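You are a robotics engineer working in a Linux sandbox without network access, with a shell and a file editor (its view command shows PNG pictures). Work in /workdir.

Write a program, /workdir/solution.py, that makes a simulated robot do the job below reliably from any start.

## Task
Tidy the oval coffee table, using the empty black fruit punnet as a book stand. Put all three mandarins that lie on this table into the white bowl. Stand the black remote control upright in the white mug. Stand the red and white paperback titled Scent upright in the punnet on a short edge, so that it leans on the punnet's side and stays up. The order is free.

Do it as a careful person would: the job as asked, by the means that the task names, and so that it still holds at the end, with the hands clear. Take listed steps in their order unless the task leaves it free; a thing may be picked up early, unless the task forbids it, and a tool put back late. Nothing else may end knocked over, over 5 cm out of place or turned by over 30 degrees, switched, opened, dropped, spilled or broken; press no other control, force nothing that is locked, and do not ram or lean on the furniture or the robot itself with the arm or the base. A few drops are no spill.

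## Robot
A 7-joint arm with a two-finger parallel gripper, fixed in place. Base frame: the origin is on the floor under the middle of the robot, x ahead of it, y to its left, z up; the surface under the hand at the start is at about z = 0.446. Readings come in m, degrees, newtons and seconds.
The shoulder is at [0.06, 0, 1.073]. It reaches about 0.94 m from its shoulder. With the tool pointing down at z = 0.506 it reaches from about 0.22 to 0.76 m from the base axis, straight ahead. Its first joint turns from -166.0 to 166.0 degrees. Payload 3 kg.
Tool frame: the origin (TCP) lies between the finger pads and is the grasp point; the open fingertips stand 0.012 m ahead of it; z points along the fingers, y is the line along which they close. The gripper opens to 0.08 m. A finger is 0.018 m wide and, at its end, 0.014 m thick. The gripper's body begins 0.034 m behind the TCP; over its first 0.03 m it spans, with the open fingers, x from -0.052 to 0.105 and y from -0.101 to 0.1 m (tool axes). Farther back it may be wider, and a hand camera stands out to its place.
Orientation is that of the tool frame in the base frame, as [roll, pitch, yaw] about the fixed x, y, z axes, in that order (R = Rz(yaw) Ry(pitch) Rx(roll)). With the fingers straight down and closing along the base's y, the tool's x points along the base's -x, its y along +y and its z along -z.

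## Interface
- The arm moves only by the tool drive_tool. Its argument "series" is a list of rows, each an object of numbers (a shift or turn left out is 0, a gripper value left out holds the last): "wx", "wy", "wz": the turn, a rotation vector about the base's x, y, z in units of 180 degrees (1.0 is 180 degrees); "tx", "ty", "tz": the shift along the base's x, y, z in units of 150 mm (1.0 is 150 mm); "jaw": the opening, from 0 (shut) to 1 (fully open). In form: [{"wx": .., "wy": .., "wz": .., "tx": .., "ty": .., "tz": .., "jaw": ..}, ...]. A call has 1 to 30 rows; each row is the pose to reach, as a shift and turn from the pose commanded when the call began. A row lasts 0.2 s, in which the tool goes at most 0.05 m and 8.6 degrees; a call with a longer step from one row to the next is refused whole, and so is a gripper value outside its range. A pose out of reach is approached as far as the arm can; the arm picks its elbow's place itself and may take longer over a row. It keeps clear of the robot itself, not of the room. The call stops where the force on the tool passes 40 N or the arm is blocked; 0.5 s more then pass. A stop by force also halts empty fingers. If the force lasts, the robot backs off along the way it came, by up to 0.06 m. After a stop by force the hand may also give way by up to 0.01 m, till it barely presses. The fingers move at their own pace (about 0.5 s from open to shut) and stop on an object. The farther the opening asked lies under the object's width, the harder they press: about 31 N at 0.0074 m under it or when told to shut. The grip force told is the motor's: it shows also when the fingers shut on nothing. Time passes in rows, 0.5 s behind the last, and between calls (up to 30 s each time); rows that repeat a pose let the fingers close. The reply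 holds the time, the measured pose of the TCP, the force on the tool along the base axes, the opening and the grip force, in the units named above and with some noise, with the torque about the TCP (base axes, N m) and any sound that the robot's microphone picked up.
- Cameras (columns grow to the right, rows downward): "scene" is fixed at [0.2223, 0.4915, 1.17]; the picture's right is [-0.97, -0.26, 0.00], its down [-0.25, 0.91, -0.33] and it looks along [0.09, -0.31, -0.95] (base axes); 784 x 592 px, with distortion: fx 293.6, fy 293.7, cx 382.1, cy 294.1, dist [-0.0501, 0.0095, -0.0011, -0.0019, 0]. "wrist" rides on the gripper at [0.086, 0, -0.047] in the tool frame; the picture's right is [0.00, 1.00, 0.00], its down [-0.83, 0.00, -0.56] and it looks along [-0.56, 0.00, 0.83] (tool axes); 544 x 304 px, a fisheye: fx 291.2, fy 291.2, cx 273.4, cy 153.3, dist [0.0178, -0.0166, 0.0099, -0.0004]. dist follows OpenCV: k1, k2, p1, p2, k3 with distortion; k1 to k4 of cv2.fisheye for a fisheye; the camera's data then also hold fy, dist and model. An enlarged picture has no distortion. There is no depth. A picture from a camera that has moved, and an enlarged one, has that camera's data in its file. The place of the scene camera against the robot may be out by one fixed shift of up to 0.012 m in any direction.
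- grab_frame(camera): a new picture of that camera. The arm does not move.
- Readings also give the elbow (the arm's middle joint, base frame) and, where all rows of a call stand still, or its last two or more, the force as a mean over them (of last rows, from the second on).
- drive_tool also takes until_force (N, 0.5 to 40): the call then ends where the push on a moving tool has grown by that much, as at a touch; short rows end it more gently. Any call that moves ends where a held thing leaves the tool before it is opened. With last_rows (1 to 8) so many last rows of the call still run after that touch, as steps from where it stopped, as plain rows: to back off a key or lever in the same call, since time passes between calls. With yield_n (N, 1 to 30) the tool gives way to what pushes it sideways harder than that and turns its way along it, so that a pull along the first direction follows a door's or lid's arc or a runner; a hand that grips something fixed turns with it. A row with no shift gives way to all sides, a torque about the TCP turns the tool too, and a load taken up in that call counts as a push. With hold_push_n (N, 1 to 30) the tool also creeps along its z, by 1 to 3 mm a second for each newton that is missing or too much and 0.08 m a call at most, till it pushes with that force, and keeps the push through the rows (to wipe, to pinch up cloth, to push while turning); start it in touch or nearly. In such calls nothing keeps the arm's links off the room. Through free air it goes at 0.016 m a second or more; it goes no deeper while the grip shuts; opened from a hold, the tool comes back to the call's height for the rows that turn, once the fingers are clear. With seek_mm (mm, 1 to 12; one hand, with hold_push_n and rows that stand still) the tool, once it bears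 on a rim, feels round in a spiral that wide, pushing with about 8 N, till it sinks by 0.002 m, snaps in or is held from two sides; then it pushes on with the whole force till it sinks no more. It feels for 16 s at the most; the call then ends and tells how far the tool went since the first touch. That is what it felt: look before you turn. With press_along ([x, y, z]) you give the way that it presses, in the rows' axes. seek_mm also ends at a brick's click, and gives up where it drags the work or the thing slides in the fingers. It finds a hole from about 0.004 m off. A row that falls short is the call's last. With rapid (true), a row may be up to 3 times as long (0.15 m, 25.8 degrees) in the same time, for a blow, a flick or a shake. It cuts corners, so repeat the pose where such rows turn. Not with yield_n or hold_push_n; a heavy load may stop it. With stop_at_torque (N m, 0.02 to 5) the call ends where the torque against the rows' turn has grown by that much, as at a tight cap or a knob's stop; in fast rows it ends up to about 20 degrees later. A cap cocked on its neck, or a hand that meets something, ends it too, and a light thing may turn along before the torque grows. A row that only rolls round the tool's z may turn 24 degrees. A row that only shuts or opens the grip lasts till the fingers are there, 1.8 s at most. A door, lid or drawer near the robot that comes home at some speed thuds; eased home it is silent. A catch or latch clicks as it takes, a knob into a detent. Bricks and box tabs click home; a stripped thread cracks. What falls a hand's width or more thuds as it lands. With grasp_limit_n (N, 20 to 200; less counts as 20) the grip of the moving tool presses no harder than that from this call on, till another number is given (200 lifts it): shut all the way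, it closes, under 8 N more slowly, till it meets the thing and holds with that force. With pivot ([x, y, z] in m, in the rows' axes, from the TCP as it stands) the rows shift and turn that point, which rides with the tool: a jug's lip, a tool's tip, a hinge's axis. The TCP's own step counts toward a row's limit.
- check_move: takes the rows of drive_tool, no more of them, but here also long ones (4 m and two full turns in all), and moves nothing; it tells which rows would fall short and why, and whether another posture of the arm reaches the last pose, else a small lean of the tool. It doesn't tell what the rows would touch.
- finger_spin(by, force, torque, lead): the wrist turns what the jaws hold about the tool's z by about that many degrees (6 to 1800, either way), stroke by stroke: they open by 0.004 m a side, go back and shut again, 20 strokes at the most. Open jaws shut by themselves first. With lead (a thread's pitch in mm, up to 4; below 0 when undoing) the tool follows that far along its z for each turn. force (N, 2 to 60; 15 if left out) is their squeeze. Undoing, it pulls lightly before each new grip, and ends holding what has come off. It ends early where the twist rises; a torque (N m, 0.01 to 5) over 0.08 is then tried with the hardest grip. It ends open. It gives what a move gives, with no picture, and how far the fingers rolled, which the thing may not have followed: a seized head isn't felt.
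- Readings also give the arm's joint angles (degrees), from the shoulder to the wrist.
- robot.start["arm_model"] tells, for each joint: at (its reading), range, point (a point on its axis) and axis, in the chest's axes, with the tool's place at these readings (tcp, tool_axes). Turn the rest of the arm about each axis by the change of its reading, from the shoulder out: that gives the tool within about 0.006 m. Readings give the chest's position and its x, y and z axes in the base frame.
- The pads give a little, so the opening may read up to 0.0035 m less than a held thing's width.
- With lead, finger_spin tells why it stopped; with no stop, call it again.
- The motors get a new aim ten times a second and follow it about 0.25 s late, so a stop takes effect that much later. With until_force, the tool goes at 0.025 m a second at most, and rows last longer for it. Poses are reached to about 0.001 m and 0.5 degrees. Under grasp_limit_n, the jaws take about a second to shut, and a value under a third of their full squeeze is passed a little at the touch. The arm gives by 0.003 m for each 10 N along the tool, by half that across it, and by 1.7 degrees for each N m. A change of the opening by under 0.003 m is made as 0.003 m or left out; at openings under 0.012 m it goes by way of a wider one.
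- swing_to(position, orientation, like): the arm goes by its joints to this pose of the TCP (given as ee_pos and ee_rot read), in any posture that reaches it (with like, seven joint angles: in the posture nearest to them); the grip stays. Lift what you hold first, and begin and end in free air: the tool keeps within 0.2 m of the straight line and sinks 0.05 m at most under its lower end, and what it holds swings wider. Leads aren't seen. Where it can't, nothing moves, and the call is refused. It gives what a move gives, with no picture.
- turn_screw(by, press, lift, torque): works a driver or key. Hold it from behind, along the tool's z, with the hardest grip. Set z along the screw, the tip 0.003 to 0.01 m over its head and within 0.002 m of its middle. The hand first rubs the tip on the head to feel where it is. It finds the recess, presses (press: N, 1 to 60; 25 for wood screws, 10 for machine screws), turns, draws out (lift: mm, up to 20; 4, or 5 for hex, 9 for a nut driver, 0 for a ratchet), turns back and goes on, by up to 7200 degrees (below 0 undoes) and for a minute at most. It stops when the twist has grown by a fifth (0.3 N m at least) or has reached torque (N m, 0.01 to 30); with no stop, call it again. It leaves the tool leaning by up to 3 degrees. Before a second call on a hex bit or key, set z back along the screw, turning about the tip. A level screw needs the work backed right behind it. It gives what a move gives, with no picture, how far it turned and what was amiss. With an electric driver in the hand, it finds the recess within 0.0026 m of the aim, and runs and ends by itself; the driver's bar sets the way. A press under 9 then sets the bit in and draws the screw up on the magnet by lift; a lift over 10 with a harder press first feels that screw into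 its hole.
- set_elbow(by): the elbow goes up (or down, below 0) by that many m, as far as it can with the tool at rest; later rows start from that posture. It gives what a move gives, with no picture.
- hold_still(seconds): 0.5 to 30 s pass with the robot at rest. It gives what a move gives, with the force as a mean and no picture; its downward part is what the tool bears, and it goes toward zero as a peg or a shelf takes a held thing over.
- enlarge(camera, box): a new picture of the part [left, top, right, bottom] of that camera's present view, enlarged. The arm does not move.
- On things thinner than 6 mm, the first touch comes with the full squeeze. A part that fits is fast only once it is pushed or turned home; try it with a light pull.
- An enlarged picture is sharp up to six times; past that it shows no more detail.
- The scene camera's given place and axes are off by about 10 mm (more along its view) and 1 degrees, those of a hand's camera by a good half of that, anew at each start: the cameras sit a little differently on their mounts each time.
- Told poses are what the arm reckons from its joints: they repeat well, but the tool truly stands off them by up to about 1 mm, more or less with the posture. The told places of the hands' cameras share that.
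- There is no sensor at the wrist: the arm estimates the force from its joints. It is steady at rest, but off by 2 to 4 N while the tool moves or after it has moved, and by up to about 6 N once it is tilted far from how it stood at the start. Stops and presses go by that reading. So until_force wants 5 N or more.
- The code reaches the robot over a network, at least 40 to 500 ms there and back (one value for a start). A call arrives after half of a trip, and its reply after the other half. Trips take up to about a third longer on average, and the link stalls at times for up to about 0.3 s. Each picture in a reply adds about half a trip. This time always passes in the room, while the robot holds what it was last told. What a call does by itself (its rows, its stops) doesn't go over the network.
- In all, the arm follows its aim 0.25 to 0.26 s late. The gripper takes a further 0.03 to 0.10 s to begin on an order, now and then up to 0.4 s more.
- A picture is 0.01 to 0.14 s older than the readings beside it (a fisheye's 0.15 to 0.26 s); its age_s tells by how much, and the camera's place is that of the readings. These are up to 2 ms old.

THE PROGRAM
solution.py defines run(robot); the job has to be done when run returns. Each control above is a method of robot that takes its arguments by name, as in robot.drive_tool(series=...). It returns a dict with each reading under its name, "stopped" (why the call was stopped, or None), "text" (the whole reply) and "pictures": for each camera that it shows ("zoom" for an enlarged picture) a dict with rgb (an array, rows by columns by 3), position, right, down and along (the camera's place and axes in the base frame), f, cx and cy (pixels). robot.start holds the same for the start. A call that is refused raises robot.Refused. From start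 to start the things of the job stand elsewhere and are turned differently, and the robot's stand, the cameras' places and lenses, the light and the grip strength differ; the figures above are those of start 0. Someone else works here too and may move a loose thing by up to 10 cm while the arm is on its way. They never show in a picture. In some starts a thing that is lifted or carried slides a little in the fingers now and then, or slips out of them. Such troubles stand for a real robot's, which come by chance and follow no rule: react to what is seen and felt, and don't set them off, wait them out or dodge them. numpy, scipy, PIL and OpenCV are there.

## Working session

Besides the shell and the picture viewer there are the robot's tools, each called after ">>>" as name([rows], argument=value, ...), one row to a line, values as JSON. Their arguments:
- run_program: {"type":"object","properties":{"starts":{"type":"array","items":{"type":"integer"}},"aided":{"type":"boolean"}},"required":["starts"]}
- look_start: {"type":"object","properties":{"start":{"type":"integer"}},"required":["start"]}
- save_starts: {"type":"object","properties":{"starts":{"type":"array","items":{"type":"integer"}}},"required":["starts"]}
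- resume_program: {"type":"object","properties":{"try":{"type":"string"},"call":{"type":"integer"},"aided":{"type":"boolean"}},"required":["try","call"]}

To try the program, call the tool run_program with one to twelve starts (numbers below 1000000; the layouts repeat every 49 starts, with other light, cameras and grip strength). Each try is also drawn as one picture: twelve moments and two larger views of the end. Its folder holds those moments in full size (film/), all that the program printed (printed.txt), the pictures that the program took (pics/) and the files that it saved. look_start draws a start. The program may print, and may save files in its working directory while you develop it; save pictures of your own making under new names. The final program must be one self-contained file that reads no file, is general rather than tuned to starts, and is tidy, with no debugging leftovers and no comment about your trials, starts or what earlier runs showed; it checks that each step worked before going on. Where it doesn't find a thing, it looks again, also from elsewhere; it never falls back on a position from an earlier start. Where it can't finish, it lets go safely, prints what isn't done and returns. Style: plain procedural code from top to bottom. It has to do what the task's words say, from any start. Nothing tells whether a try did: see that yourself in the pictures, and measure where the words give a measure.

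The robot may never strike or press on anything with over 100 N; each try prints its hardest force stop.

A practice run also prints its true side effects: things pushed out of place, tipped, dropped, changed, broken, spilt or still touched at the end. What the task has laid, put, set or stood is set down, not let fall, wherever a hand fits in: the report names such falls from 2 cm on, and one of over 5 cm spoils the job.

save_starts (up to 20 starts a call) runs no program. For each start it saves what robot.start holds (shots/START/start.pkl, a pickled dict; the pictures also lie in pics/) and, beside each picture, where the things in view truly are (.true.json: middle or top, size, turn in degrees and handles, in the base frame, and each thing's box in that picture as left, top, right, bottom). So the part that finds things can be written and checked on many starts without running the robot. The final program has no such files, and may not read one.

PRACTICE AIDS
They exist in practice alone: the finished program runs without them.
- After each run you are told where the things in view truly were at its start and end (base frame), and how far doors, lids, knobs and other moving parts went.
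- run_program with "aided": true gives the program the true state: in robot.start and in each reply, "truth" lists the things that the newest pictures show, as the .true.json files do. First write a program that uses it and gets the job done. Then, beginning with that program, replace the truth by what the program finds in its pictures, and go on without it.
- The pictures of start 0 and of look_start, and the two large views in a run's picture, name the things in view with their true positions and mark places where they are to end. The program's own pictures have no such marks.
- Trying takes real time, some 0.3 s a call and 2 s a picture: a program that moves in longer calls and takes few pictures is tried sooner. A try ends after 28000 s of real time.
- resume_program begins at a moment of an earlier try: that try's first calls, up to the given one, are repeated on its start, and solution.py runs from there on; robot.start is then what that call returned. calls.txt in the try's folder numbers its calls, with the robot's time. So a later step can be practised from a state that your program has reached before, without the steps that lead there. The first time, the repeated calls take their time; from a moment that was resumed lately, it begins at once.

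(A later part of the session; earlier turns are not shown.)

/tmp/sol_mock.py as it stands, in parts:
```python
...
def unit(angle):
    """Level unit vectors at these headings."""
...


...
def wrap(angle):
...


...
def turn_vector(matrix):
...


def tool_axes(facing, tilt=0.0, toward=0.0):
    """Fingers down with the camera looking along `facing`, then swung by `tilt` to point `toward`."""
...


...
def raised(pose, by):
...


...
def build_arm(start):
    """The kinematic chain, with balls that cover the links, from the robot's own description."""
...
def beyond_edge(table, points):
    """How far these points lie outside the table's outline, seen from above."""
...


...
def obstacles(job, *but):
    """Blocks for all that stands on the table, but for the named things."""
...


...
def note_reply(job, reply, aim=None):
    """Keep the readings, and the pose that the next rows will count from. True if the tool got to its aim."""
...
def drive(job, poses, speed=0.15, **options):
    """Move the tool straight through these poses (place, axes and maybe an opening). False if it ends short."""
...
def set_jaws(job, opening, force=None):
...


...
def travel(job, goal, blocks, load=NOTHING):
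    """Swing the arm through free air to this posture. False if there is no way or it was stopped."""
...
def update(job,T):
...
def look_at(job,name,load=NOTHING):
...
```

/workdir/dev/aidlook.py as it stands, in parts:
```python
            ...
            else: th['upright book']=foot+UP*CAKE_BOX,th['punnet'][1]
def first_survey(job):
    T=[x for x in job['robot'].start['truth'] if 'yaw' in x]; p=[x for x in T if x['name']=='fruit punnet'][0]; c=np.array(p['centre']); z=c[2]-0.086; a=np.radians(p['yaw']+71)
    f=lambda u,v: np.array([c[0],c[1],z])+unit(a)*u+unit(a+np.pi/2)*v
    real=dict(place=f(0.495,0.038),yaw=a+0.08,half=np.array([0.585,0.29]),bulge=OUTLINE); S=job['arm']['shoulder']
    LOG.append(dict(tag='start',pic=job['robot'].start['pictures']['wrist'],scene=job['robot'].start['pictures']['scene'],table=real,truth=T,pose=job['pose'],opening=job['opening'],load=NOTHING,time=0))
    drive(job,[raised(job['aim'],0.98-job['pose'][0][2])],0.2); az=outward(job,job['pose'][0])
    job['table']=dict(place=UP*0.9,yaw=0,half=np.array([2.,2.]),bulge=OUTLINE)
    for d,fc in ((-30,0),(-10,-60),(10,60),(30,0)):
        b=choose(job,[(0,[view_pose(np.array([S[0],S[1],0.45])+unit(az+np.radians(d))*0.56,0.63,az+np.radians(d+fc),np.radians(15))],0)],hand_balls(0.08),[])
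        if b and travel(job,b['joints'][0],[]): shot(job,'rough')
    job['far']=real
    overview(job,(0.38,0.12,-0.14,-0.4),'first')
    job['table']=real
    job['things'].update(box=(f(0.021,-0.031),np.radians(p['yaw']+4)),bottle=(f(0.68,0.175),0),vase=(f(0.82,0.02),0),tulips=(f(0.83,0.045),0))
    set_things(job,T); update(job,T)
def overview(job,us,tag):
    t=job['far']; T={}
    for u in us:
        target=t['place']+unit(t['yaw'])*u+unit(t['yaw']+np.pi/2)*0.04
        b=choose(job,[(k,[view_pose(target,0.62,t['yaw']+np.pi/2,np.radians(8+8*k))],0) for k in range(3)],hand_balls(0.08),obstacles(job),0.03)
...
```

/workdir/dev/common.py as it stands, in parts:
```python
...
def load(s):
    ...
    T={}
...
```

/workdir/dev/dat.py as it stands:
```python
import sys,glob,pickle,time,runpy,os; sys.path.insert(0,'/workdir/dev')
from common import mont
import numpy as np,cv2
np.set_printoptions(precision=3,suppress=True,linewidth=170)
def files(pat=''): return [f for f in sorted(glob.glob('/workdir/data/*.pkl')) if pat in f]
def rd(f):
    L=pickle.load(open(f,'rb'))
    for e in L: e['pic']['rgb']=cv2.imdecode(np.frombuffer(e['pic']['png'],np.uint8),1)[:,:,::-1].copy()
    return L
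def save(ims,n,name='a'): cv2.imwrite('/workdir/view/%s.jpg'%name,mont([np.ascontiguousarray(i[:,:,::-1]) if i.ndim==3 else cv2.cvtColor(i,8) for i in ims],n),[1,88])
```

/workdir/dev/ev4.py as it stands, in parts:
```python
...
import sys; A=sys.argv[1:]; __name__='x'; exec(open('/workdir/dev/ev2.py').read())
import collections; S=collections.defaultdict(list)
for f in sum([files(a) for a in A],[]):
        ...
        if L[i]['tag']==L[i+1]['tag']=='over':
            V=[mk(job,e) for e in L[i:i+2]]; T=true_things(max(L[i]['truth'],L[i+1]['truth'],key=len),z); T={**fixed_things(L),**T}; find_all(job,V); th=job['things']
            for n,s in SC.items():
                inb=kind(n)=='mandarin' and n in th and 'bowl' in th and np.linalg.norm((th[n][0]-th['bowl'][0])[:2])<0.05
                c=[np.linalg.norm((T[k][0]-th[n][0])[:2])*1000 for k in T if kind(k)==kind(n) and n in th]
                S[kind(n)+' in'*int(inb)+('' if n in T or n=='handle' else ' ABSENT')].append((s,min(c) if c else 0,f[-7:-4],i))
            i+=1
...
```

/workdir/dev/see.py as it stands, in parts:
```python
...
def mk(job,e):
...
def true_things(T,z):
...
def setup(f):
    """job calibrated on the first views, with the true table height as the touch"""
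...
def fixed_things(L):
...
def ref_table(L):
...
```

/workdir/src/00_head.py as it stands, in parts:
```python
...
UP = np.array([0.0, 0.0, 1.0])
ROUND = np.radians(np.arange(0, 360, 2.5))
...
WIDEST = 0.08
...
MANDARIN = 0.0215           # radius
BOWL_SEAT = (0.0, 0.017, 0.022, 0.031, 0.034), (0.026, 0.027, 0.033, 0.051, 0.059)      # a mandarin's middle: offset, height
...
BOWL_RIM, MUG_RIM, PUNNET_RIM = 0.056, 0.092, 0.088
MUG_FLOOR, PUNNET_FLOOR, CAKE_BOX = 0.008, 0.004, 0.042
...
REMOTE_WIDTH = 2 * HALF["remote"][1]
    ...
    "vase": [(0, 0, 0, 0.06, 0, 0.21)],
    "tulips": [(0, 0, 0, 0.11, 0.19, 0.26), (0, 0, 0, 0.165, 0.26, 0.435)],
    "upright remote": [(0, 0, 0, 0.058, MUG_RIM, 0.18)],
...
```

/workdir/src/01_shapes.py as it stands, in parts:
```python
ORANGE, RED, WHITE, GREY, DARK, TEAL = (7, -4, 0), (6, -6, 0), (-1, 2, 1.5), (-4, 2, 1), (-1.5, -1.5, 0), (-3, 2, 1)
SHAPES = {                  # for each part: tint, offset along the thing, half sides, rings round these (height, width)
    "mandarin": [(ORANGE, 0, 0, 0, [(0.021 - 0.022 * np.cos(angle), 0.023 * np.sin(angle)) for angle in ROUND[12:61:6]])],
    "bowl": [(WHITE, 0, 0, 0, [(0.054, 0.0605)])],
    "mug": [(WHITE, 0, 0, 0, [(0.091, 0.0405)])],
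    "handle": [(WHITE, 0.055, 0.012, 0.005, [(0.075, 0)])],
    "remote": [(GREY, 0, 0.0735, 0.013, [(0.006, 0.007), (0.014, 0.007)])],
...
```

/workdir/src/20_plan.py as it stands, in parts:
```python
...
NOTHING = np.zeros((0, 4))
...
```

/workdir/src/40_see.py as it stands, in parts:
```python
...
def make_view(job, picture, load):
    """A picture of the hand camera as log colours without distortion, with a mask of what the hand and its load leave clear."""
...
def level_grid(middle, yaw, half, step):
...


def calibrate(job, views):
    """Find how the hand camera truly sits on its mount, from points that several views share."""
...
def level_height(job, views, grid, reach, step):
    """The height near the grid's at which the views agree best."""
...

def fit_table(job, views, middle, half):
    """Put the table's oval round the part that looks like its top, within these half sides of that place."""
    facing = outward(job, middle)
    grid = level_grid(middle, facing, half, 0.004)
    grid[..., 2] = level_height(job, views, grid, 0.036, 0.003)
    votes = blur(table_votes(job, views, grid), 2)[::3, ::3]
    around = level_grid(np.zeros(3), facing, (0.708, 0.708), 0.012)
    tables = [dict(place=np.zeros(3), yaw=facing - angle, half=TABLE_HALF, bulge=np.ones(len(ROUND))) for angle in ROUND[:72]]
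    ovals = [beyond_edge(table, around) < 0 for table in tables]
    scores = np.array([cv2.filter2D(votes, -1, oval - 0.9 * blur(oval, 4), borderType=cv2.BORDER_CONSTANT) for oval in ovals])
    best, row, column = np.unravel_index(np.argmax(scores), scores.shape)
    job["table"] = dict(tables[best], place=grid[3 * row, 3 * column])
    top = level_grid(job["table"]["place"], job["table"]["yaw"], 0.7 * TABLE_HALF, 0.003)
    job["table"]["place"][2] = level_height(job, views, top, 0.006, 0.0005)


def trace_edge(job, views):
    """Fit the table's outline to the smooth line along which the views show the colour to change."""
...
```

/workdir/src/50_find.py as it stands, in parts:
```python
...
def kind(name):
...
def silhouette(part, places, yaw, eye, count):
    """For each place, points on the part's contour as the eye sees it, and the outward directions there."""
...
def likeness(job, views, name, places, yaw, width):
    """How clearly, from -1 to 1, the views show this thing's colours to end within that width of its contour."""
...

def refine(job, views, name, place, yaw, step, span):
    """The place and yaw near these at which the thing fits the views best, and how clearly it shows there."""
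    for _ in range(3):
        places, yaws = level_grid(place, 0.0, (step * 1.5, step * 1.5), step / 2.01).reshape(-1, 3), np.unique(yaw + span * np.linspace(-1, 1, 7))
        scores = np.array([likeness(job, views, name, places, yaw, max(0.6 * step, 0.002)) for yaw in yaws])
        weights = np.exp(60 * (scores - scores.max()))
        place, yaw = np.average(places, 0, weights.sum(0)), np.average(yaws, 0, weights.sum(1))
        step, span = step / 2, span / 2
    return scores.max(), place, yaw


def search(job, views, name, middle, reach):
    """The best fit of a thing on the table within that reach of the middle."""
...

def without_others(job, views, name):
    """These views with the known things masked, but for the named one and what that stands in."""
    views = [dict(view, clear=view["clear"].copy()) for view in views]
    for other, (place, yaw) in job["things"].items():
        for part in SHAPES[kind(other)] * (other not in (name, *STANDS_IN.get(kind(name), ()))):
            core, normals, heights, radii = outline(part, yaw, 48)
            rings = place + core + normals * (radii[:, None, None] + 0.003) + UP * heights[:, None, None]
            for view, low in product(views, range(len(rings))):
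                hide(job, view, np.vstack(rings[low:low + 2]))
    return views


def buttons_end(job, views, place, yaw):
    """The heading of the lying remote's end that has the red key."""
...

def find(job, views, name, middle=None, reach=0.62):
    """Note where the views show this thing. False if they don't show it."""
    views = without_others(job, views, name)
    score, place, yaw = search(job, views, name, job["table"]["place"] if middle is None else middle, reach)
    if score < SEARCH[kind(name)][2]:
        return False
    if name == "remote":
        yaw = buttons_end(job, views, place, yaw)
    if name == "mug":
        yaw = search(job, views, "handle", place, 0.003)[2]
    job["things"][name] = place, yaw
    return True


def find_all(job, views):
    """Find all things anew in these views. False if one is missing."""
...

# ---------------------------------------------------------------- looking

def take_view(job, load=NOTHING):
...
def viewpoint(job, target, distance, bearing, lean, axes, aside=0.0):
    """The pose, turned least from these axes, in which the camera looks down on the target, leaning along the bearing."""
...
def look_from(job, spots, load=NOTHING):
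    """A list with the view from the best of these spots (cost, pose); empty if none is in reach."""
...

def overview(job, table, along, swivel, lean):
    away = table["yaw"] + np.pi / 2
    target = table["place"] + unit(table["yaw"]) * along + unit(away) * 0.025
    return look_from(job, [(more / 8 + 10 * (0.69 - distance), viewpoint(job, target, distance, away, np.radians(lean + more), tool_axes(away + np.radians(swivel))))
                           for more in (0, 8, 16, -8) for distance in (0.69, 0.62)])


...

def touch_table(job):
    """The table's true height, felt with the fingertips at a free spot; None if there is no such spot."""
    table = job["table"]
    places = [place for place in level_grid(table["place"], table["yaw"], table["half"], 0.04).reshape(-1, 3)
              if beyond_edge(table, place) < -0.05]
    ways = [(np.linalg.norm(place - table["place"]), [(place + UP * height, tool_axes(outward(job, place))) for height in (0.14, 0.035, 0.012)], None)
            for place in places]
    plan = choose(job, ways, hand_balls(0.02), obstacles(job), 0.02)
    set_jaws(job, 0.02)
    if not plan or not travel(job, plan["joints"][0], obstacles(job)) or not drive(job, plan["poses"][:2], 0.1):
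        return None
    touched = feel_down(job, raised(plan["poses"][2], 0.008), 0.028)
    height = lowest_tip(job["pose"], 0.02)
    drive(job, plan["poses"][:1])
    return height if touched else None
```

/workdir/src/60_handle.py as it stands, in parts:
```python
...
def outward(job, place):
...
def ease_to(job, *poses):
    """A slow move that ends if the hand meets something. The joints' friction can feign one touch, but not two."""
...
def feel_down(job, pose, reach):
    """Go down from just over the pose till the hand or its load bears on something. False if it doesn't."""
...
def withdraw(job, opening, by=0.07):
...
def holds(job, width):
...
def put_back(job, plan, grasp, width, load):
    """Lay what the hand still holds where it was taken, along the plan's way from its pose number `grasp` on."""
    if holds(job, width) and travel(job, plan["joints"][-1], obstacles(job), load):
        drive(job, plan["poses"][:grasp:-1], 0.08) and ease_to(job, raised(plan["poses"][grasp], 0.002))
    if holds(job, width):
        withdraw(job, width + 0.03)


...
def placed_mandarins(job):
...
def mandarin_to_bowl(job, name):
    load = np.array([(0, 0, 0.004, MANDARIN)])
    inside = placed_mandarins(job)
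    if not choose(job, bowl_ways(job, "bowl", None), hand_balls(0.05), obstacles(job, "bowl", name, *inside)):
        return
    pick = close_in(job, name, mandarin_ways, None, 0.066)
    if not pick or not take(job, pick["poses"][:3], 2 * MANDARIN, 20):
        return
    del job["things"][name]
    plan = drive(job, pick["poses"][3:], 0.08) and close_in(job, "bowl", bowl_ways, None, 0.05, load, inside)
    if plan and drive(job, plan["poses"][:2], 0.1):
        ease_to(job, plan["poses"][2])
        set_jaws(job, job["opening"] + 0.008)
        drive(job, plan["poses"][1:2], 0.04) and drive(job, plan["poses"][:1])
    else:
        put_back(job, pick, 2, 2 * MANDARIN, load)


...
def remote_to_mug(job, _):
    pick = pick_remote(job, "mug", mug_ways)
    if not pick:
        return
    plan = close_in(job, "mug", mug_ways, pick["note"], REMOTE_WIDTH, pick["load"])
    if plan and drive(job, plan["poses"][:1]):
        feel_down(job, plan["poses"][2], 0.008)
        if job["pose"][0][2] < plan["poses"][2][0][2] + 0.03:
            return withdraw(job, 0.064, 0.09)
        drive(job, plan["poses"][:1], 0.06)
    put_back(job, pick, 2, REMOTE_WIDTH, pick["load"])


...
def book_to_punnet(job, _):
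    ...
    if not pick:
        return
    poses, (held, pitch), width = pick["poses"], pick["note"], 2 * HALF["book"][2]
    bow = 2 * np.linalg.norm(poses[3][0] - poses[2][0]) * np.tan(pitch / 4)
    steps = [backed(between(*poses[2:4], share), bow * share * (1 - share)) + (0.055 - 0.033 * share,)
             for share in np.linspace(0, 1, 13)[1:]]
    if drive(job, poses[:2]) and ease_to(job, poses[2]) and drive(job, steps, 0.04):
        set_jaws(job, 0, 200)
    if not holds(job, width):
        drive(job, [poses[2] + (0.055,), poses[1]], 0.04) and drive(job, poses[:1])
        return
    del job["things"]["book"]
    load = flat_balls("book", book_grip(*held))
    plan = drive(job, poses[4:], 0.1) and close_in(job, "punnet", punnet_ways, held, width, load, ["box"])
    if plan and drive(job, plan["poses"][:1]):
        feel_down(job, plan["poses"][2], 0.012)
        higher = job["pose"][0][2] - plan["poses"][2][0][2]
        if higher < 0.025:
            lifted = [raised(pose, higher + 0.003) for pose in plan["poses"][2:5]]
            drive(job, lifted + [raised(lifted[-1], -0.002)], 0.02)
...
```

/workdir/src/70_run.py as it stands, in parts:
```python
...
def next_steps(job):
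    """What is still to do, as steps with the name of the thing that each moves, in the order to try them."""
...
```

View /workdir/view/a.jpg

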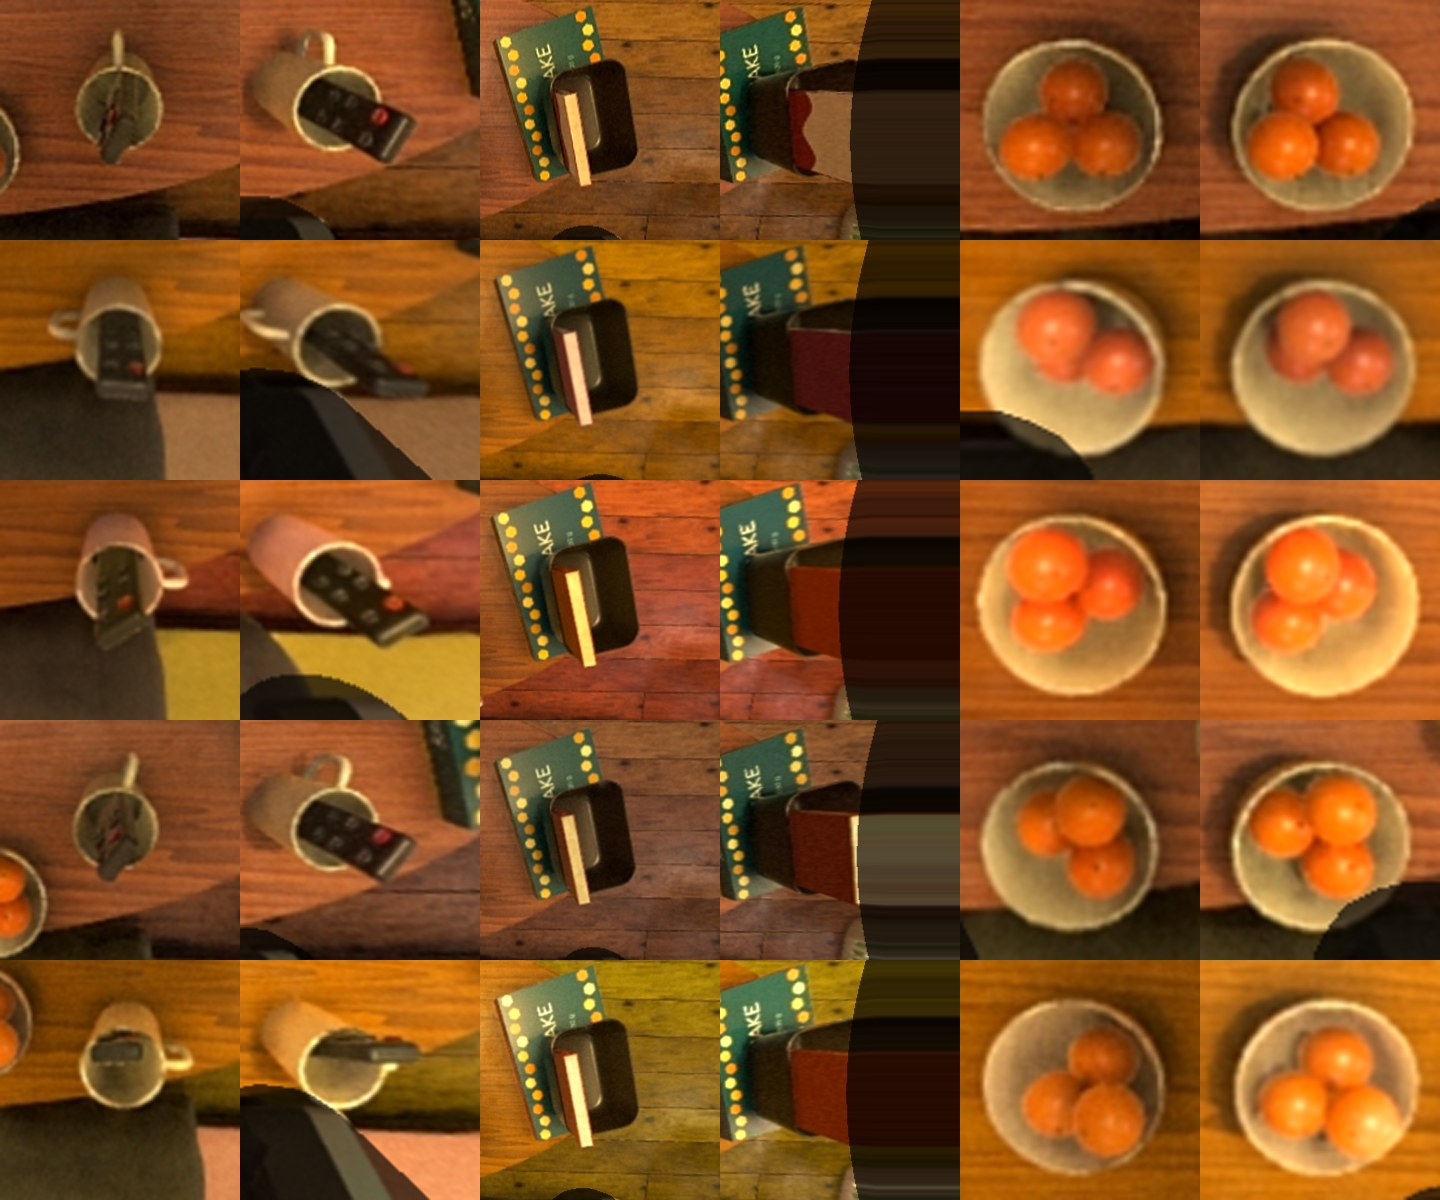

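```bash
cd /workdir; cat >> dev/see.py <<'E'
def case(f):
    """job with true things, and three overviews from the start"""
    if os.path.basename(f)<'026':
        L,job=setup(f); E=[e for e in L if e['tag']=='first'][1:4]
    else:
        L=rd(f); L[0]['table']=ref_table(L); job=pickle.load(open('/tmp/job_'+os.path.basename(f),'rb')); E=[e for e in L if e['tag']=='first'][:3]
    T=fixed_things(L); T['tulips']=T['vase']; T.update(true_things(max([e['truth'] for e in E],key=len),job['table']['place'][2])); job['things']=T
    return job,[mk(job,e) for e in E]
E
cat > /tmp/v.py <<'E'
exec(open('/workdir/dev/see.py').read())
F=[f for f in files('023')+files('020_start55')+files('026')+files('027') if 'start37.' not in f][int(sys.argv[1])::2]
tints=[(7,-4,0),(4,-2,0),(4,0,-1),(5,-1,-1),(8,-2,-1),(3,0,0),(3,-1,-0.5),(6,-3,-0.5)]; rings=SHAPES['mandarin'][0][4]
PV=[[(DARK,0,0.06,0.0305,[(0.086,0.03)])],[((-2,-1,0),0,0.06,0.0305,[(0.086,0.03)])],[(DARK,0,0.06,0.0305,[(0.002,0.022),(0.086,0.03)])]]
R=[]
for f in F:
    job,V=case(f); T=dict(job['things']); row=[]
    for t in tints:
        SHAPES['mandarin']=[(t,0,0,0,rings)]; r=[]
        for n in T:
            if kind(n)=='mandarin': s,p,_=search(job,without_others(job,V,n),n,T[n][0],0.01); r.append((s,np.linalg.norm(p-T[n][0])*1000)); job['things'][n]=p,0
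        row.append((min(r)[0],search(job,without_others(job,V,'mandarin 9'),'mandarin 9',job['table']['place'],0.62)[0],np.mean(r,0)[1]))
    for pv in PV:
        SHAPES['punnet']=pv; s,p,y=search(job,without_others(job,V,'punnet'),'punnet',T['punnet'][0]+(0.02,0.01,0),0.15); row.append((s,abs(np.degrees(wrap(2*(y-T['punnet'][1]))/2)),np.linalg.norm(p-T['punnet'][0])*1000))
    R.append(row)
np.save('/tmp/r%s.npy'%sys.argv[1],R)
E
python /tmp/v.py 0 & python /tmp/v.py 1; wait; python -c "
import numpy as np;np.set_printoptions(precision=2,suppress=True)
R=np.concatenate([np.load('/tmp/r%d.npy'%i) for i in(0,1)])
for r in R.transpose(1,0,2): print(np.percentile(r[:,0],[0,10,50]),np.percentile(r[:,1],[50,90,100]),'ratio',np.sort(r[:,0]/r[:,1])[:3],'err',np.percentile(r[:,2],[50,90,100]))"
```

```text
[0.45 0.55 0.69] [0.28 0.31 0.32] ratio [1.48 1.91 2.08] err [1.08 2.07 3.02]
[0.33 0.38 0.5 ] [0.22 0.24 0.26] ratio [1.47 1.64 1.83] err [1.17 2.38 2.98]
[0.39 0.52 0.68] [0.27 0.31 0.33] ratio [1.19 1.55 1.75] err [1.19 2.26 2.83]
[0.45 0.54 0.7 ] [0.28 0.31 0.34] ratio [1.35 1.59 1.74] err [1.15 2.14 2.85]
[0.67 0.75 0.86] [0.34 0.39 0.39] ratio [1.74 1.91 2.15] err [1.02 2.06 2.96]
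[0.41 0.42 0.5 ] [0.26 0.28 0.3 ] ratio [1.47 1.68 1.69] err [1.26 2.4  2.85]
[0.25 0.32 0.45] [0.2  0.22 0.24] ratio [1.23 1.45 1.47] err [1.26 2.43 2.83]
[0.44 0.52 0.66] [0.27 0.3  0.32] ratio [1.7  1.72 1.8 ] err [1.21 2.1  2.91]
[0.79 0.81 0.86] [0.27 0.55 0.64] ratio [1.32 1.34 1.38] err [2.71 4.31 4.6 ]
[0.79 0.8  0.85] [0.29 0.5  0.62] ratio [1.33 1.34 1.74] err [2.58 4.11 4.9 ]
[0.64 0.66 0.72] [1.69 4.45 6.04] ratio [0.11 0.12 0.14] err [2.6  4.68 6.54]
```

```bash
cd /workdir; cat > src/01_shapes.py <<'E'
ORANGE, RED, WHITE, GREY, DARK, TEAL = (9, -3, -1), (6, -6, 0), (-1, 2, 1.5), (-4, 2, 1), (-1.5, -1.5, 0), (-3, 2, 1)
CONTRASTS = np.array([(1, 2, 0), (0, -2, 0.5), (0, 0, -0.5)])       # from log RGB to brightness and two hues
SHAPES = {                  # for each part: tint, offset along the thing, half sides, rings round these (height, width)
    "mandarin": [(ORANGE, 0, 0, 0, [(0.021 - 0.022 * np.cos(angle), 0.023 * np.sin(angle)) for angle in ROUND[12:61:6]])],
    "bowl": [(WHITE, 0, 0, 0, [(0.054, 0.0605)])],
    "mug": [(WHITE, 0, 0, 0, [(0.091, 0.0405)])],
    "handle": [(WHITE, 0.055, 0.012, 0.005, [(0.075, 0)])],
    "remote": [(GREY, 0, 0.0735, 0.013, [(0.006, 0.007), (0.014, 0.007)])],
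    "book": [(RED, 0.034, 0.0585, 0.0625, [(0.016, 0)]), (WHITE, -0.0585, 0.034, 0.0625, [(0.016, 0)])],
    "punnet": [(DARK, 0, 0.06, 0.0305, [(0.086, 0.03)])],
    "box": [(TEAL, 0, 0.148, 0.093, [(0.015, 0), (CAKE_BOX, 0)])],
    "bottle": [(DARK, 0, 0, 0, [(0, 0.038), (0.17, 0.038), (0.25, 0.016), (0.31, 0.015)]), (DARK, 0, 0, 0, [(0.003, 0.038)])],
    "vase": [(TEAL, 0, 0, 0, [(0, 0.052), (0.15, 0.055)]), (TEAL, 0, 0, 0, [(0.003, 0.052)])],
    "tulips": [(RED, 0, 0, 0, [(0.15, 0.055), (0.3, 0.13), (0.41, 0.14)])],
    "upright remote": [(DARK, 0, 0, 0, [(MUG_RIM, 0.02), (0.17, 0.02)])],
    "upright book": [(WHITE, 0, 0.0625, 0.0075, [(0.188, 0)])]}
STANDS_IN = {"mandarin": ["bowl"], "punnet": ["box"], "upright book": ["punnet", "box"]}
ONCE = range(0, 360, 360)
SEARCH = {                  # step, yaws to try, least likeness
    "mandarin": (0.006, ONCE, 0.48), "bowl": (0.01, ONCE, 0.5), "mug": (0.006, ONCE, 0.45),
    "handle": (0.003, range(0, 360, 8), 0), "remote": (0.012, range(0, 180, 10), 0.3), "book": (0.018, range(0, 360, 12), 0.4),
    "punnet": (0.018, range(0, 180, 12), 0.5), "box": (0.02, range(0, 180, 10), 0.2), "bottle": (0.012, ONCE, 0.2),
    "vase": (0.016, ONCE, 0.1), "upright book": (0.007, range(0, 180, 6), 0.45)}
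STANDING = ("punnet", "box", "bowl", "mug", "bottle", "vase", "tulips")
TABLE_HEIGHT, TABLE_HALF, TALLEST = 0.446, np.array([0.585, 0.29]), 0.45
OVERVIEWS = [               # sets of viewpoints: along and across the table, the camera's turn and lean
    [(0.12, 0.025, 0, 8), (-0.12, 0.025, 0, 8), (-0.35, 0.025, 0, 12)],
    [(-0.1, 0.0, -70, 8), (0.05, 0.0, 70, 8), (0.36, 0.025, 0, 28)],
    [(0.2, 0.15, 0, 0), (0.0, -0.1, 0, 8), (-0.25, 0.15, 0, 0)]]
E
python - <<'E'
s=open('/workdir/src/50_find.py').read()
a=s.index('def refine'); b=s.index('def without_others')
s=s[:a]+'''def refine(job, views, name, place, yaw, step, span, levels=(0,)):
    """How clearly the thing shows where it fits the views best near this place and yaw, and where that is."""
    moves = np.array(list(product(np.linspace(-1.5, 1.5, 7), np.linspace(-1.5, 1.5, 7), levels)))
    while step > 0.001:
        places, yaws = place + moves * step, np.unique(yaw + span * np.linspace(-1, 1, 7))
        scores = np.array([likeness(job, views, name, places, yaw, max(0.6 * step, 0.002)) for yaw in yaws])
        weights = np.exp(60 * (scores - scores.max()))
        place, yaw = np.average(places, 0, weights.sum(0)), np.average(yaws, 0, weights.sum(1))
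        step, span = step / 2, span / 2
    return scores.max(), place, yaw


def search(job, views, name, middle, reach):
    """The best fit of a thing on the table within that reach of the middle."""
    step, yaws, _ = SEARCH[kind(name)]
    places = level_grid(middle, 0.0, (reach, reach), step).reshape(-1, 3)
    places = places[beyond_edge(job["table"], places) < max(beyond_edge(job["table"], middle) + 0.06, 0.015)]
    in_bowl = np.zeros(len(places), bool)
    if kind(name) == "mandarin" and "bowl" in job["things"]:
        offsets = np.linalg.norm((places - job["things"]["bowl"][0])[:, :2], axis=1)
        in_bowl = offsets < 0.04
        places[in_bowl, 2] += np.interp(offsets[in_bowl], *BOWL_SEAT) - MANDARIN
    scores = np.array([likeness(job, views, name, places, yaw, 0.8 * step) for yaw in np.radians(yaws)])
    fits, top = [], scores.max()
    while not fits or len(fits) < 4 and scores.max() > 0.6 * top:
        i, j = np.unravel_index(np.argmax(scores), scores.shape)
        fits.append(refine(job, views, name, places[j], np.radians(yaws[i]), step, np.radians(yaws.step % 360),
                           range(-2, 3) if in_bowl[j] else (0,)))
        scores[:, np.linalg.norm(places - places[j], axis=1) < 3 * step] = -1
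    return max(fits, key=lambda fit: fit[0])


'''+s[b:]
a=s.index('def find(job'); b=s.index('# ---------------------------------------------------------------- looking')
s=s[:a]+'''def mug_is_filled(job, views):
    """Whether something far darker than the mug's rim shows in its opening."""
    opening = job["things"]["mug"][0] + UP * MUG_RIM + unit(ROUND) * np.sqrt(np.linspace(0, 0.039 ** 2, 30))[:, None, None]
    spreads = [np.ptp(np.percentile(colour[seen, 1], (8, 96)))
               for colour, seen in (colours(job, view, opening) for view in views) if seen.mean() > 0.8]
    return bool(spreads) and np.median(spreads) > 0.85


def find(job, views, name, middle=None, reach=0.62):
    """Note where the views show this thing. False if they don't show it."""
    views = without_others(job, views, name)
    middle = job["table"]["place"] + UP * CAKE_BOX * (name == "punnet") if middle is None else middle
    score, place, yaw = search(job, views, name, middle, reach) if views else (0, None, None)
    if score < SEARCH[kind(name)][2]:
        return False
    if name == "remote":
        yaw = buttons_end(job, views, place, yaw)
    if name == "mug":
        yaw = search(job, views, "handle", place, 0.003)[2]
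    if name == "vase":
        job["things"]["tulips"] = place, yaw
    job["things"][name] = place, yaw
    return True


def find_missing(job, views):
    """Look in these views for all things that aren't found yet. True if none is missing then."""
    things = job["things"]
    for name in ("punnet", "box", "book", "bowl", "mug", "bottle", "vase", "remote", "mandarin 1", "mandarin 2", "mandarin 3"):
        if name in things or "upright " + name in things:
            continue
        if name == "remote" and "mug" in things and mug_is_filled(job, without_others(job, views, "mug")):
            things["upright remote"] = things["mug"]
        elif not find(job, views, name) and name == "book" and "punnet" in things:
            find(job, views, "upright book", things["punnet"][0], 0.11)
    return len(things) == len(STANDING) + 5


'''+s[b:]
a=s.index('def overview'); b=s.index('def touch_table')
s=s[:a]+'''def look_at(job, name, load):
    """Find a thing anew near its last place: from here, or else from where neither the hand nor its load hides it."""
    (place, yaw), here, view = job["things"][name], job["joints"], take_view(job, load)
    if find(job, [view], name, place, 0.13):
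        return True
    part, spots = SHAPES[kind(name)][0], []
    for distance, bearing, lean, aside in product((0.3, 0.4), ROUND[::12], (0.15, 0.35, 0.55), (-0.8, -0.55, 0, 0.55, 0.8)):
        pose = viewpoint(job, place + UP * part[-1][-1][0], distance, bearing, lean, job["pose"][1], aside)
        seen = colours(job, dict(view, pose=pose), silhouette(part, place[None], yaw, pose[0], 24)[0])[1]
        spots.append((np.linalg.norm(turn_vector(pose[1] @ job["pose"][1].T)) + 2 * np.linalg.norm(pose[0] - job["pose"][0])
                      + 1.5 * lean - 6 * seen.mean(), pose))
    return find(job, look_from(job, spots, load), name, place, 0.13) and travel(job, here, obstacles(job), load)


def still_there(job, name, load):
    """Whether the vessel that the load has been lowered into is still round it."""
    return refine(job, [take_view(job, load)], name, *job["things"][name], 0.003, 0.0)[0] > -1


def overviews(job, table, spots):
    """The views from these viewpoints over the table, beginning at the nearer end."""
    away, views = table["yaw"] + np.pi / 2, []
    here = (job["pose"][0] - table["place"]) @ unit(table["yaw"])
    for along, across, swivel, lean in min(spots, spots[::-1], key=lambda order: abs(order[0][0] - here)):
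        target, axes = table["place"] + unit(table["yaw"]) * along + unit(away) * across, tool_axes(away + np.radians(swivel))
        views += look_from(job, [(abs(more) / 8 - 10 * distance, viewpoint(job, target, distance, away, np.radians(lean + more), axes))
                                 for more in (0, 8, 16, -8) for distance in (0.69, 0.62)])
    return views


def survey(job, views=None):
    """Find all things anew, from further viewpoints for as long as one is missing."""
    before, found = job["things"], {}
    if job["opening"] < WIDEST - 0.002:
        set_jaws(job, WIDEST)
    for spots in OVERVIEWS:
        views = views or overviews(job, job["table"], spots)
        complete = find_missing(dict(job, things=found), views)
        job["things"], views = {**before, **found}, None
        if complete:
            break
    job["things"] = {**{name: before[name] for name in STANDING if name in before}, **found}


def find_table(job):
    """Find the table and the camera's true seat, from above all that may stand on it. Gives the views taken."""
    high = dict(place=UP * (TABLE_HEIGHT + TALLEST), yaw=0.0, half=np.array([2.0, 2.0]), bulge=np.ones(len(ROUND)))
    views = [make_view(job, job["robot"].start["pictures"]["wrist"], NOTHING)]
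    job["table"], job["mount"] = high, views[0]["mount"]
    drive(job, [raised(job["aim"], high["place"][2] + 0.08 - job["aim"][0][2])], 0.2)
    ahead, foot = outward(job, job["pose"][0]), job["arm"]["shoulder"] * (1, 1, 0) + UP * TABLE_HEIGHT
    for bearing, facing in ahead + np.radians([(39, 25), (13, 25), (-13, -25), (-39, -25)]):
        views += look_from(job, [(abs(far - 0.56), viewpoint(job, foot + unit(bearing) * far, 0.7, bearing, 0.25, tool_axes(facing)))
                                 for far in (0.5, 0.56, 0.62, 0.7)])
    table = None
    for spots in (OVERVIEWS[1], OVERVIEWS[0], None):
        calibrate(job, views)
        table = fit_table(job, views, foot + unit(ahead) * 0.35)
        views += overviews(job, table, spots) if spots else []
    job["table"] = table
    return views


'''+s[b:]+'''

def first_survey(job):
    """Find the table and the things on it. False if that fails."""
    views = find_table(job)
    find_missing(job, views)
    if all(name in job["things"] for name in ("bottle", "vase")):
        survey(job, views[-3:])
    if not all(name in job["things"] for name in STANDING):
        return False
    trace_edge(job, without_others(job, views, "table"))
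    height = touch_table(job)
    if height:
        shift = UP * (height - job["table"]["place"][2])
        job["camera slip"][:3] += shift @ views[-1]["pose"][1]
        job["table"]["place"] = job["table"]["place"] + shift
        job["things"] = {name: (place + shift, yaw) for name, (place, yaw) in job["things"].items()}
    return True
'''
s=s.replace('''    return height if touched else None''','''    return height if touched and abs(height - table["place"][2]) < 0.008 else None''')
open('/workdir/src/50_find.py','w').write(s)
s=open('/workdir/src/40_see.py').read()
s=s.replace('def fit_table(job, views, middle, half):','def fit_table(job, views, middle):').replace('''"""Put the table's oval round the part that looks like its top, within these half sides of that place."""''','''"""The table: its oval, put round the part near this place that looks like its top."""''').replace('level_grid(middle, facing, half, 0.004)','level_grid(middle, facing, (0.7, 1.1), 0.004)')
s=s.replace('''    job["table"] = dict(tables[best], place=grid[3 * row, 3 * column])
    top = level_grid(job["table"]["place"], job["table"]["yaw"], 0.7 * TABLE_HALF, 0.003)
    job["table"]["place"][2] = level_height(job, views, top, 0.006, 0.0005)
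''','''    place, yaw = grid[3 * row, 3 * column].copy(), tables[best]["yaw"]
    place[2] = level_height(job, views, level_grid(place, yaw, 0.7 * TABLE_HALF, 0.003), 0.006, 0.0005)
    return dict(tables[best], place=place, yaw=yaw + np.pi * (np.sin(outward(job, place) - yaw) < 0))
''').replace("grid, 0.036, 0.003)","grid, 0.028, 0.004)")
open('/workdir/src/40_see.py','w').write(s)
s=open('/workdir/src/60_handle.py').read()
s=s.replace('''    if holds(job, width) and travel(job, plan["joints"][-1], obstacles(job), load):
        drive(job, plan["poses"][:grasp:-1], 0.08) and ease_to(job, raised(plan["poses"][grasp], 0.002))
    if holds(job, width):
        withdraw(job, width + 0.03)
''','''    if not holds(job, width):
        return
    if travel(job, plan["joints"][-1], obstacles(job), load):
        drive(job, plan["poses"][:grasp:-1], 0.08) and ease_to(job, raised(plan["poses"][grasp], 0.002))
    else:
        ease_to(job, raised(job["aim"], plan["poses"][grasp][0][2] - job["aim"][0][2]))
    withdraw(job, width + 0.03)
''').replace('''    if plan and drive(job, plan["poses"][:2], 0.1):
        ease_to(job, plan["poses"][2])
        set_jaws(job, job["opening"] + 0.008)
        drive(job, plan["poses"][1:2], 0.04) and drive(job, plan["poses"][:1])
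    else:
        put_back(job, pick, 2, 2 * MANDARIN, load)
''','''    placed = False
    if plan and holds(job, 2 * MANDARIN) and drive(job, plan["poses"][:2], 0.1):
        ease_to(job, plan["poses"][2])
        placed = still_there(job, "bowl", load)
        if placed:
            set_jaws(job, job["opening"] + 0.008)
        drive(job, plan["poses"][1:2], 0.04) and drive(job, plan["poses"][:1])
    if not placed:
        put_back(job, pick, 2, 2 * MANDARIN, load)
''').replace('''    if plan and drive(job, plan["poses"][:1]):
        feel_down(job, plan["poses"][2], 0.008)
        if job["pose"][0][2] < plan["poses"][2][0][2] + 0.03:
''','''    if plan and holds(job, REMOTE_WIDTH) and drive(job, plan["poses"][:1]):
        feel_down(job, plan["poses"][2], 0.008)
        if job["pose"][0][2] < plan["poses"][2][0][2] + 0.03 and still_there(job, "mug", pick["load"]):
            job["things"]["upright remote"] = job["things"]["mug"]
''').replace('''    if plan and drive(job, plan["poses"][:1]):
        feel_down(job, plan["poses"][2], 0.012)''','''    if plan and holds(job, width) and drive(job, plan["poses"][:1]):
        feel_down(job, plan["poses"][2], 0.012)''').replace('''        if higher < 0.025:
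''','''        if higher < 0.025 and still_there(job, "punnet", load):
            place, yaw = job["things"]["punnet"]
            job["things"]["upright book"] = place + unit(yaw + plan["note"][0]) * 0.06, yaw
''')
open('/workdir/src/60_handle.py','w').write(s)
s=open('/workdir/src/00_head.py').read()
s=s.replace('(0, 0, 0, 0.11, 0.19, 0.26), (0, 0, 0, 0.165, 0.26, 0.435)','(0, 0, 0, 0.1, 0.19, 0.26), (0, 0, 0, 0.15, 0.26, 0.435)')
open('/workdir/src/00_head.py','w').write(s)
s=open('/workdir/src/70_run.py').read()
a=s.index('def run')
s=s[:a]+'''def do_a_step(job, tried):
    """Carry out the first of the next steps for which there is a way, those often tried last. False if there is none."""
    steps = [(sum(step == old and np.linalg.norm(job["things"][name][0] - place) < 0.02 for old, place in tried), step, name)
             for step, name in next_steps(job)]
    before = job["reply"]
    for count, step, name in sorted(steps, key=lambda entry: entry[0] // 2):
        if count < 4:
            place = job["things"][name][0]
            step(job, name)
            if job["reply"] is not before:
                tried.append((step, place))
                return True
    return False


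def shortfalls(job):
    """What the last look shows not to be as asked."""
    things, inside = job["things"], len(placed_mandarins(job))
    checks = [(inside == 3, f"only {inside} of the three mandarins can be seen in the bowl"),
              ("upright remote" in things, "the remote is not seen standing in the mug"),
              ("upright book" in things, "the paperback is not seen standing in the punnet"),
              (np.linalg.norm(things["bowl"][0] - job["bowl home"]) < 0.05, "the bowl is not back in its place")]
    return [text for good, text in checks if not good]


def run(robot):
    job = {"robot": robot, "arm": build_arm(robot.start), "things": {}, "missed": [], "camera slip": np.zeros(6)}
    note_reply(job, robot.start)
    if not first_survey(job):
        print("Nothing is done, for these were not found:", ", ".join(name for name in STANDING if name not in job["things"]))
        return
    job["bowl home"], tried = job["things"]["bowl"][0], []
    while len(tried) < 30 and do_a_step(job, tried):
        survey(job)
    left = shortfalls(job)
    print("Not done: " + "; ".join(left) + "." if left else "The job is done.")
'''
open('/workdir/src/70_run.py','w').write(s)
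s=open('/workdir/dev/ev4.py').read()
s=s.replace("find_all(job,V);","job['things']={}; find_missing(job,V); SC['upright remote']=SP[-1];").replace("import collections;","""SP=[]
def mug_is_filled(job,views):
    opening = job["things"]["mug"][0] + UP * MUG_RIM + unit(ROUND) * np.sqrt(np.linspace(0, 0.039 ** 2, 30))[:, None, None]
    SP.append(np.median([np.ptp(np.percentile(colour[seen, 1], (8, 96))) for colour, seen in (colours(job, view, opening) for view in views) if seen.mean() > 0.8])); return SP[-1]>0.85
import collections;""").replace("if n in T or","if kind(n) in map(kind,T) or").replace("(T[k][0]-th[n][0])[:2]","(T[k][0]-th[n][0])[:2+(kind(n)=='mandarin')]")
open('/workdir/dev/ev4.py','w').write(s)
E
(python dev/ev4.py 023_start1 023_start2 023_start3 > /tmp/a.txt & python dev/ev4.py 023_start4 023_start5 023_start6 > /tmp/b.txt; wait); cat /tmp/a.txt /tmp/b.txt | sort | grep -v "^handle"
```

```text
book                   41 [0.6  0.71 0.75 0.81] ('319', 41) err [1.3 2.4 3.3] ('216', 37)
book                   42 [0.62 0.7  0.74 0.79] ('497', 34) err [2.2 5.1 5.6] ('548', 31)
book ABSENT            6 [0.18 0.18 0.21 0.24] ('446', 46) err [0. 0. 0.] ('429', 30)
book ABSENT            6 [0.19 0.19 0.22 0.26] ('319', 45) err [0. 0. 0.] ('164', 33)
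bottle                 47 [0.39 0.44 0.5  0.54] ('319', 11) err [2.8 4.1 4.3] ('271', 19)
bottle                 48 [0.4  0.4  0.47 0.56] ('497', 31) err [3.8 6.  6.4] ('548', 23)
bowl                   47 [0.9  0.91 0.96 0.99] ('216', 34) err [1.1 1.5 1.8] ('164', 11)
bowl                   48 [0.88 0.91 0.95 0.98] ('446', 39) err [1.3 4.2 4.6] ('548', 34)
box                    47 [0.21 0.42 0.45 0.53] ('164', 33) err [ 3.  4. 46.] ('164', 33)
box                    48 [0.24 0.41 0.44 0.56] ('429', 30) err [ 2.4  3.7 78.9] ('446', 46)
mandarin               38 [0.75 0.82 0.95 0.97] ('598', 21) err [1.5 2.4 4.2] ('548', 11)
mandarin               43 [0.46 0.51 0.93 0.97] ('216', 41) err [1.1 1.8 2.3] ('164', 11)
mandarin in            106 [0.62 0.67 0.74 0.98] ('446', 39) err [3.2 6.6 9.5] ('548', 38)
mandarin in            98 [0.5  0.58 0.71 0.94] ('371', 34) err [3.7 6.8 9.3] ('371', 27)
mug                    47 [0.63 0.69 0.88 0.97] ('216', 34) err [0.8 1.6 2. ] ('164', 11)
mug                    48 [0.21 0.62 0.88 0.94] ('548', 31) err [1.8 2.8 3.7] ('548', 23)
punnet                 47 [0.3  0.57 0.82 0.91] ('164', 33) err [2.4 3.1 3.9] ('t24', 22)
punnet                 48 [0.27 0.37 0.76 0.82] ('650', 38) err [1.8 3.4 3.8] ('598', 21)
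remote                 29 [0.49 0.49 0.62 0.73] ('319', 30) err [0.8 2.1 2.2] ('164', 11)
remote                 30 [0.48 0.49 0.55 0.69] ('548', 15) err [2.2 2.4 2.6] ('446', 19)
remote ABSENT          18 [0.21 0.21 0.57 0.67] ('429', 23) err [0. 0. 0.] ('429', 23)
remote ABSENT          18 [0.49 0.49 0.6  0.73] ('216', 34) err [0. 0. 0.] ('164', 26)
upright book           1 [0.46 0.46 0.46 0.46] ('371', 41) err [25.8 25.8 25.8] ('371', 41)
upright remote         18 [0.62 0.62 1.27 1.43] ('548', 31) err [ 2.2 16.1 16.3] ('598', 36)
upright remote         18 [1.24 1.28 1.32 1.45] ('371', 37) err [1.  2.3 2.6] ('164', 33)
upright remote ABSENT  29 [0.43 0.49 0.57 0.64] ('164', 18) err [0. 0. 0.] ('164', 11)
upright remote ABSENT  30 [0.49 0.51 0.54 0.64] ('548', 19) err [0. 0. 0.] ('429', 11)
vase                   47 [0.25 0.27 0.29 0.4 ] ('319', 26) err [13.  14.  14.7] ('216', 30)
vase                   48 [0.27 0.28 0.3  0.43] ('548', 27) err [10.3 15.1 15.4] ('497', 31)
```

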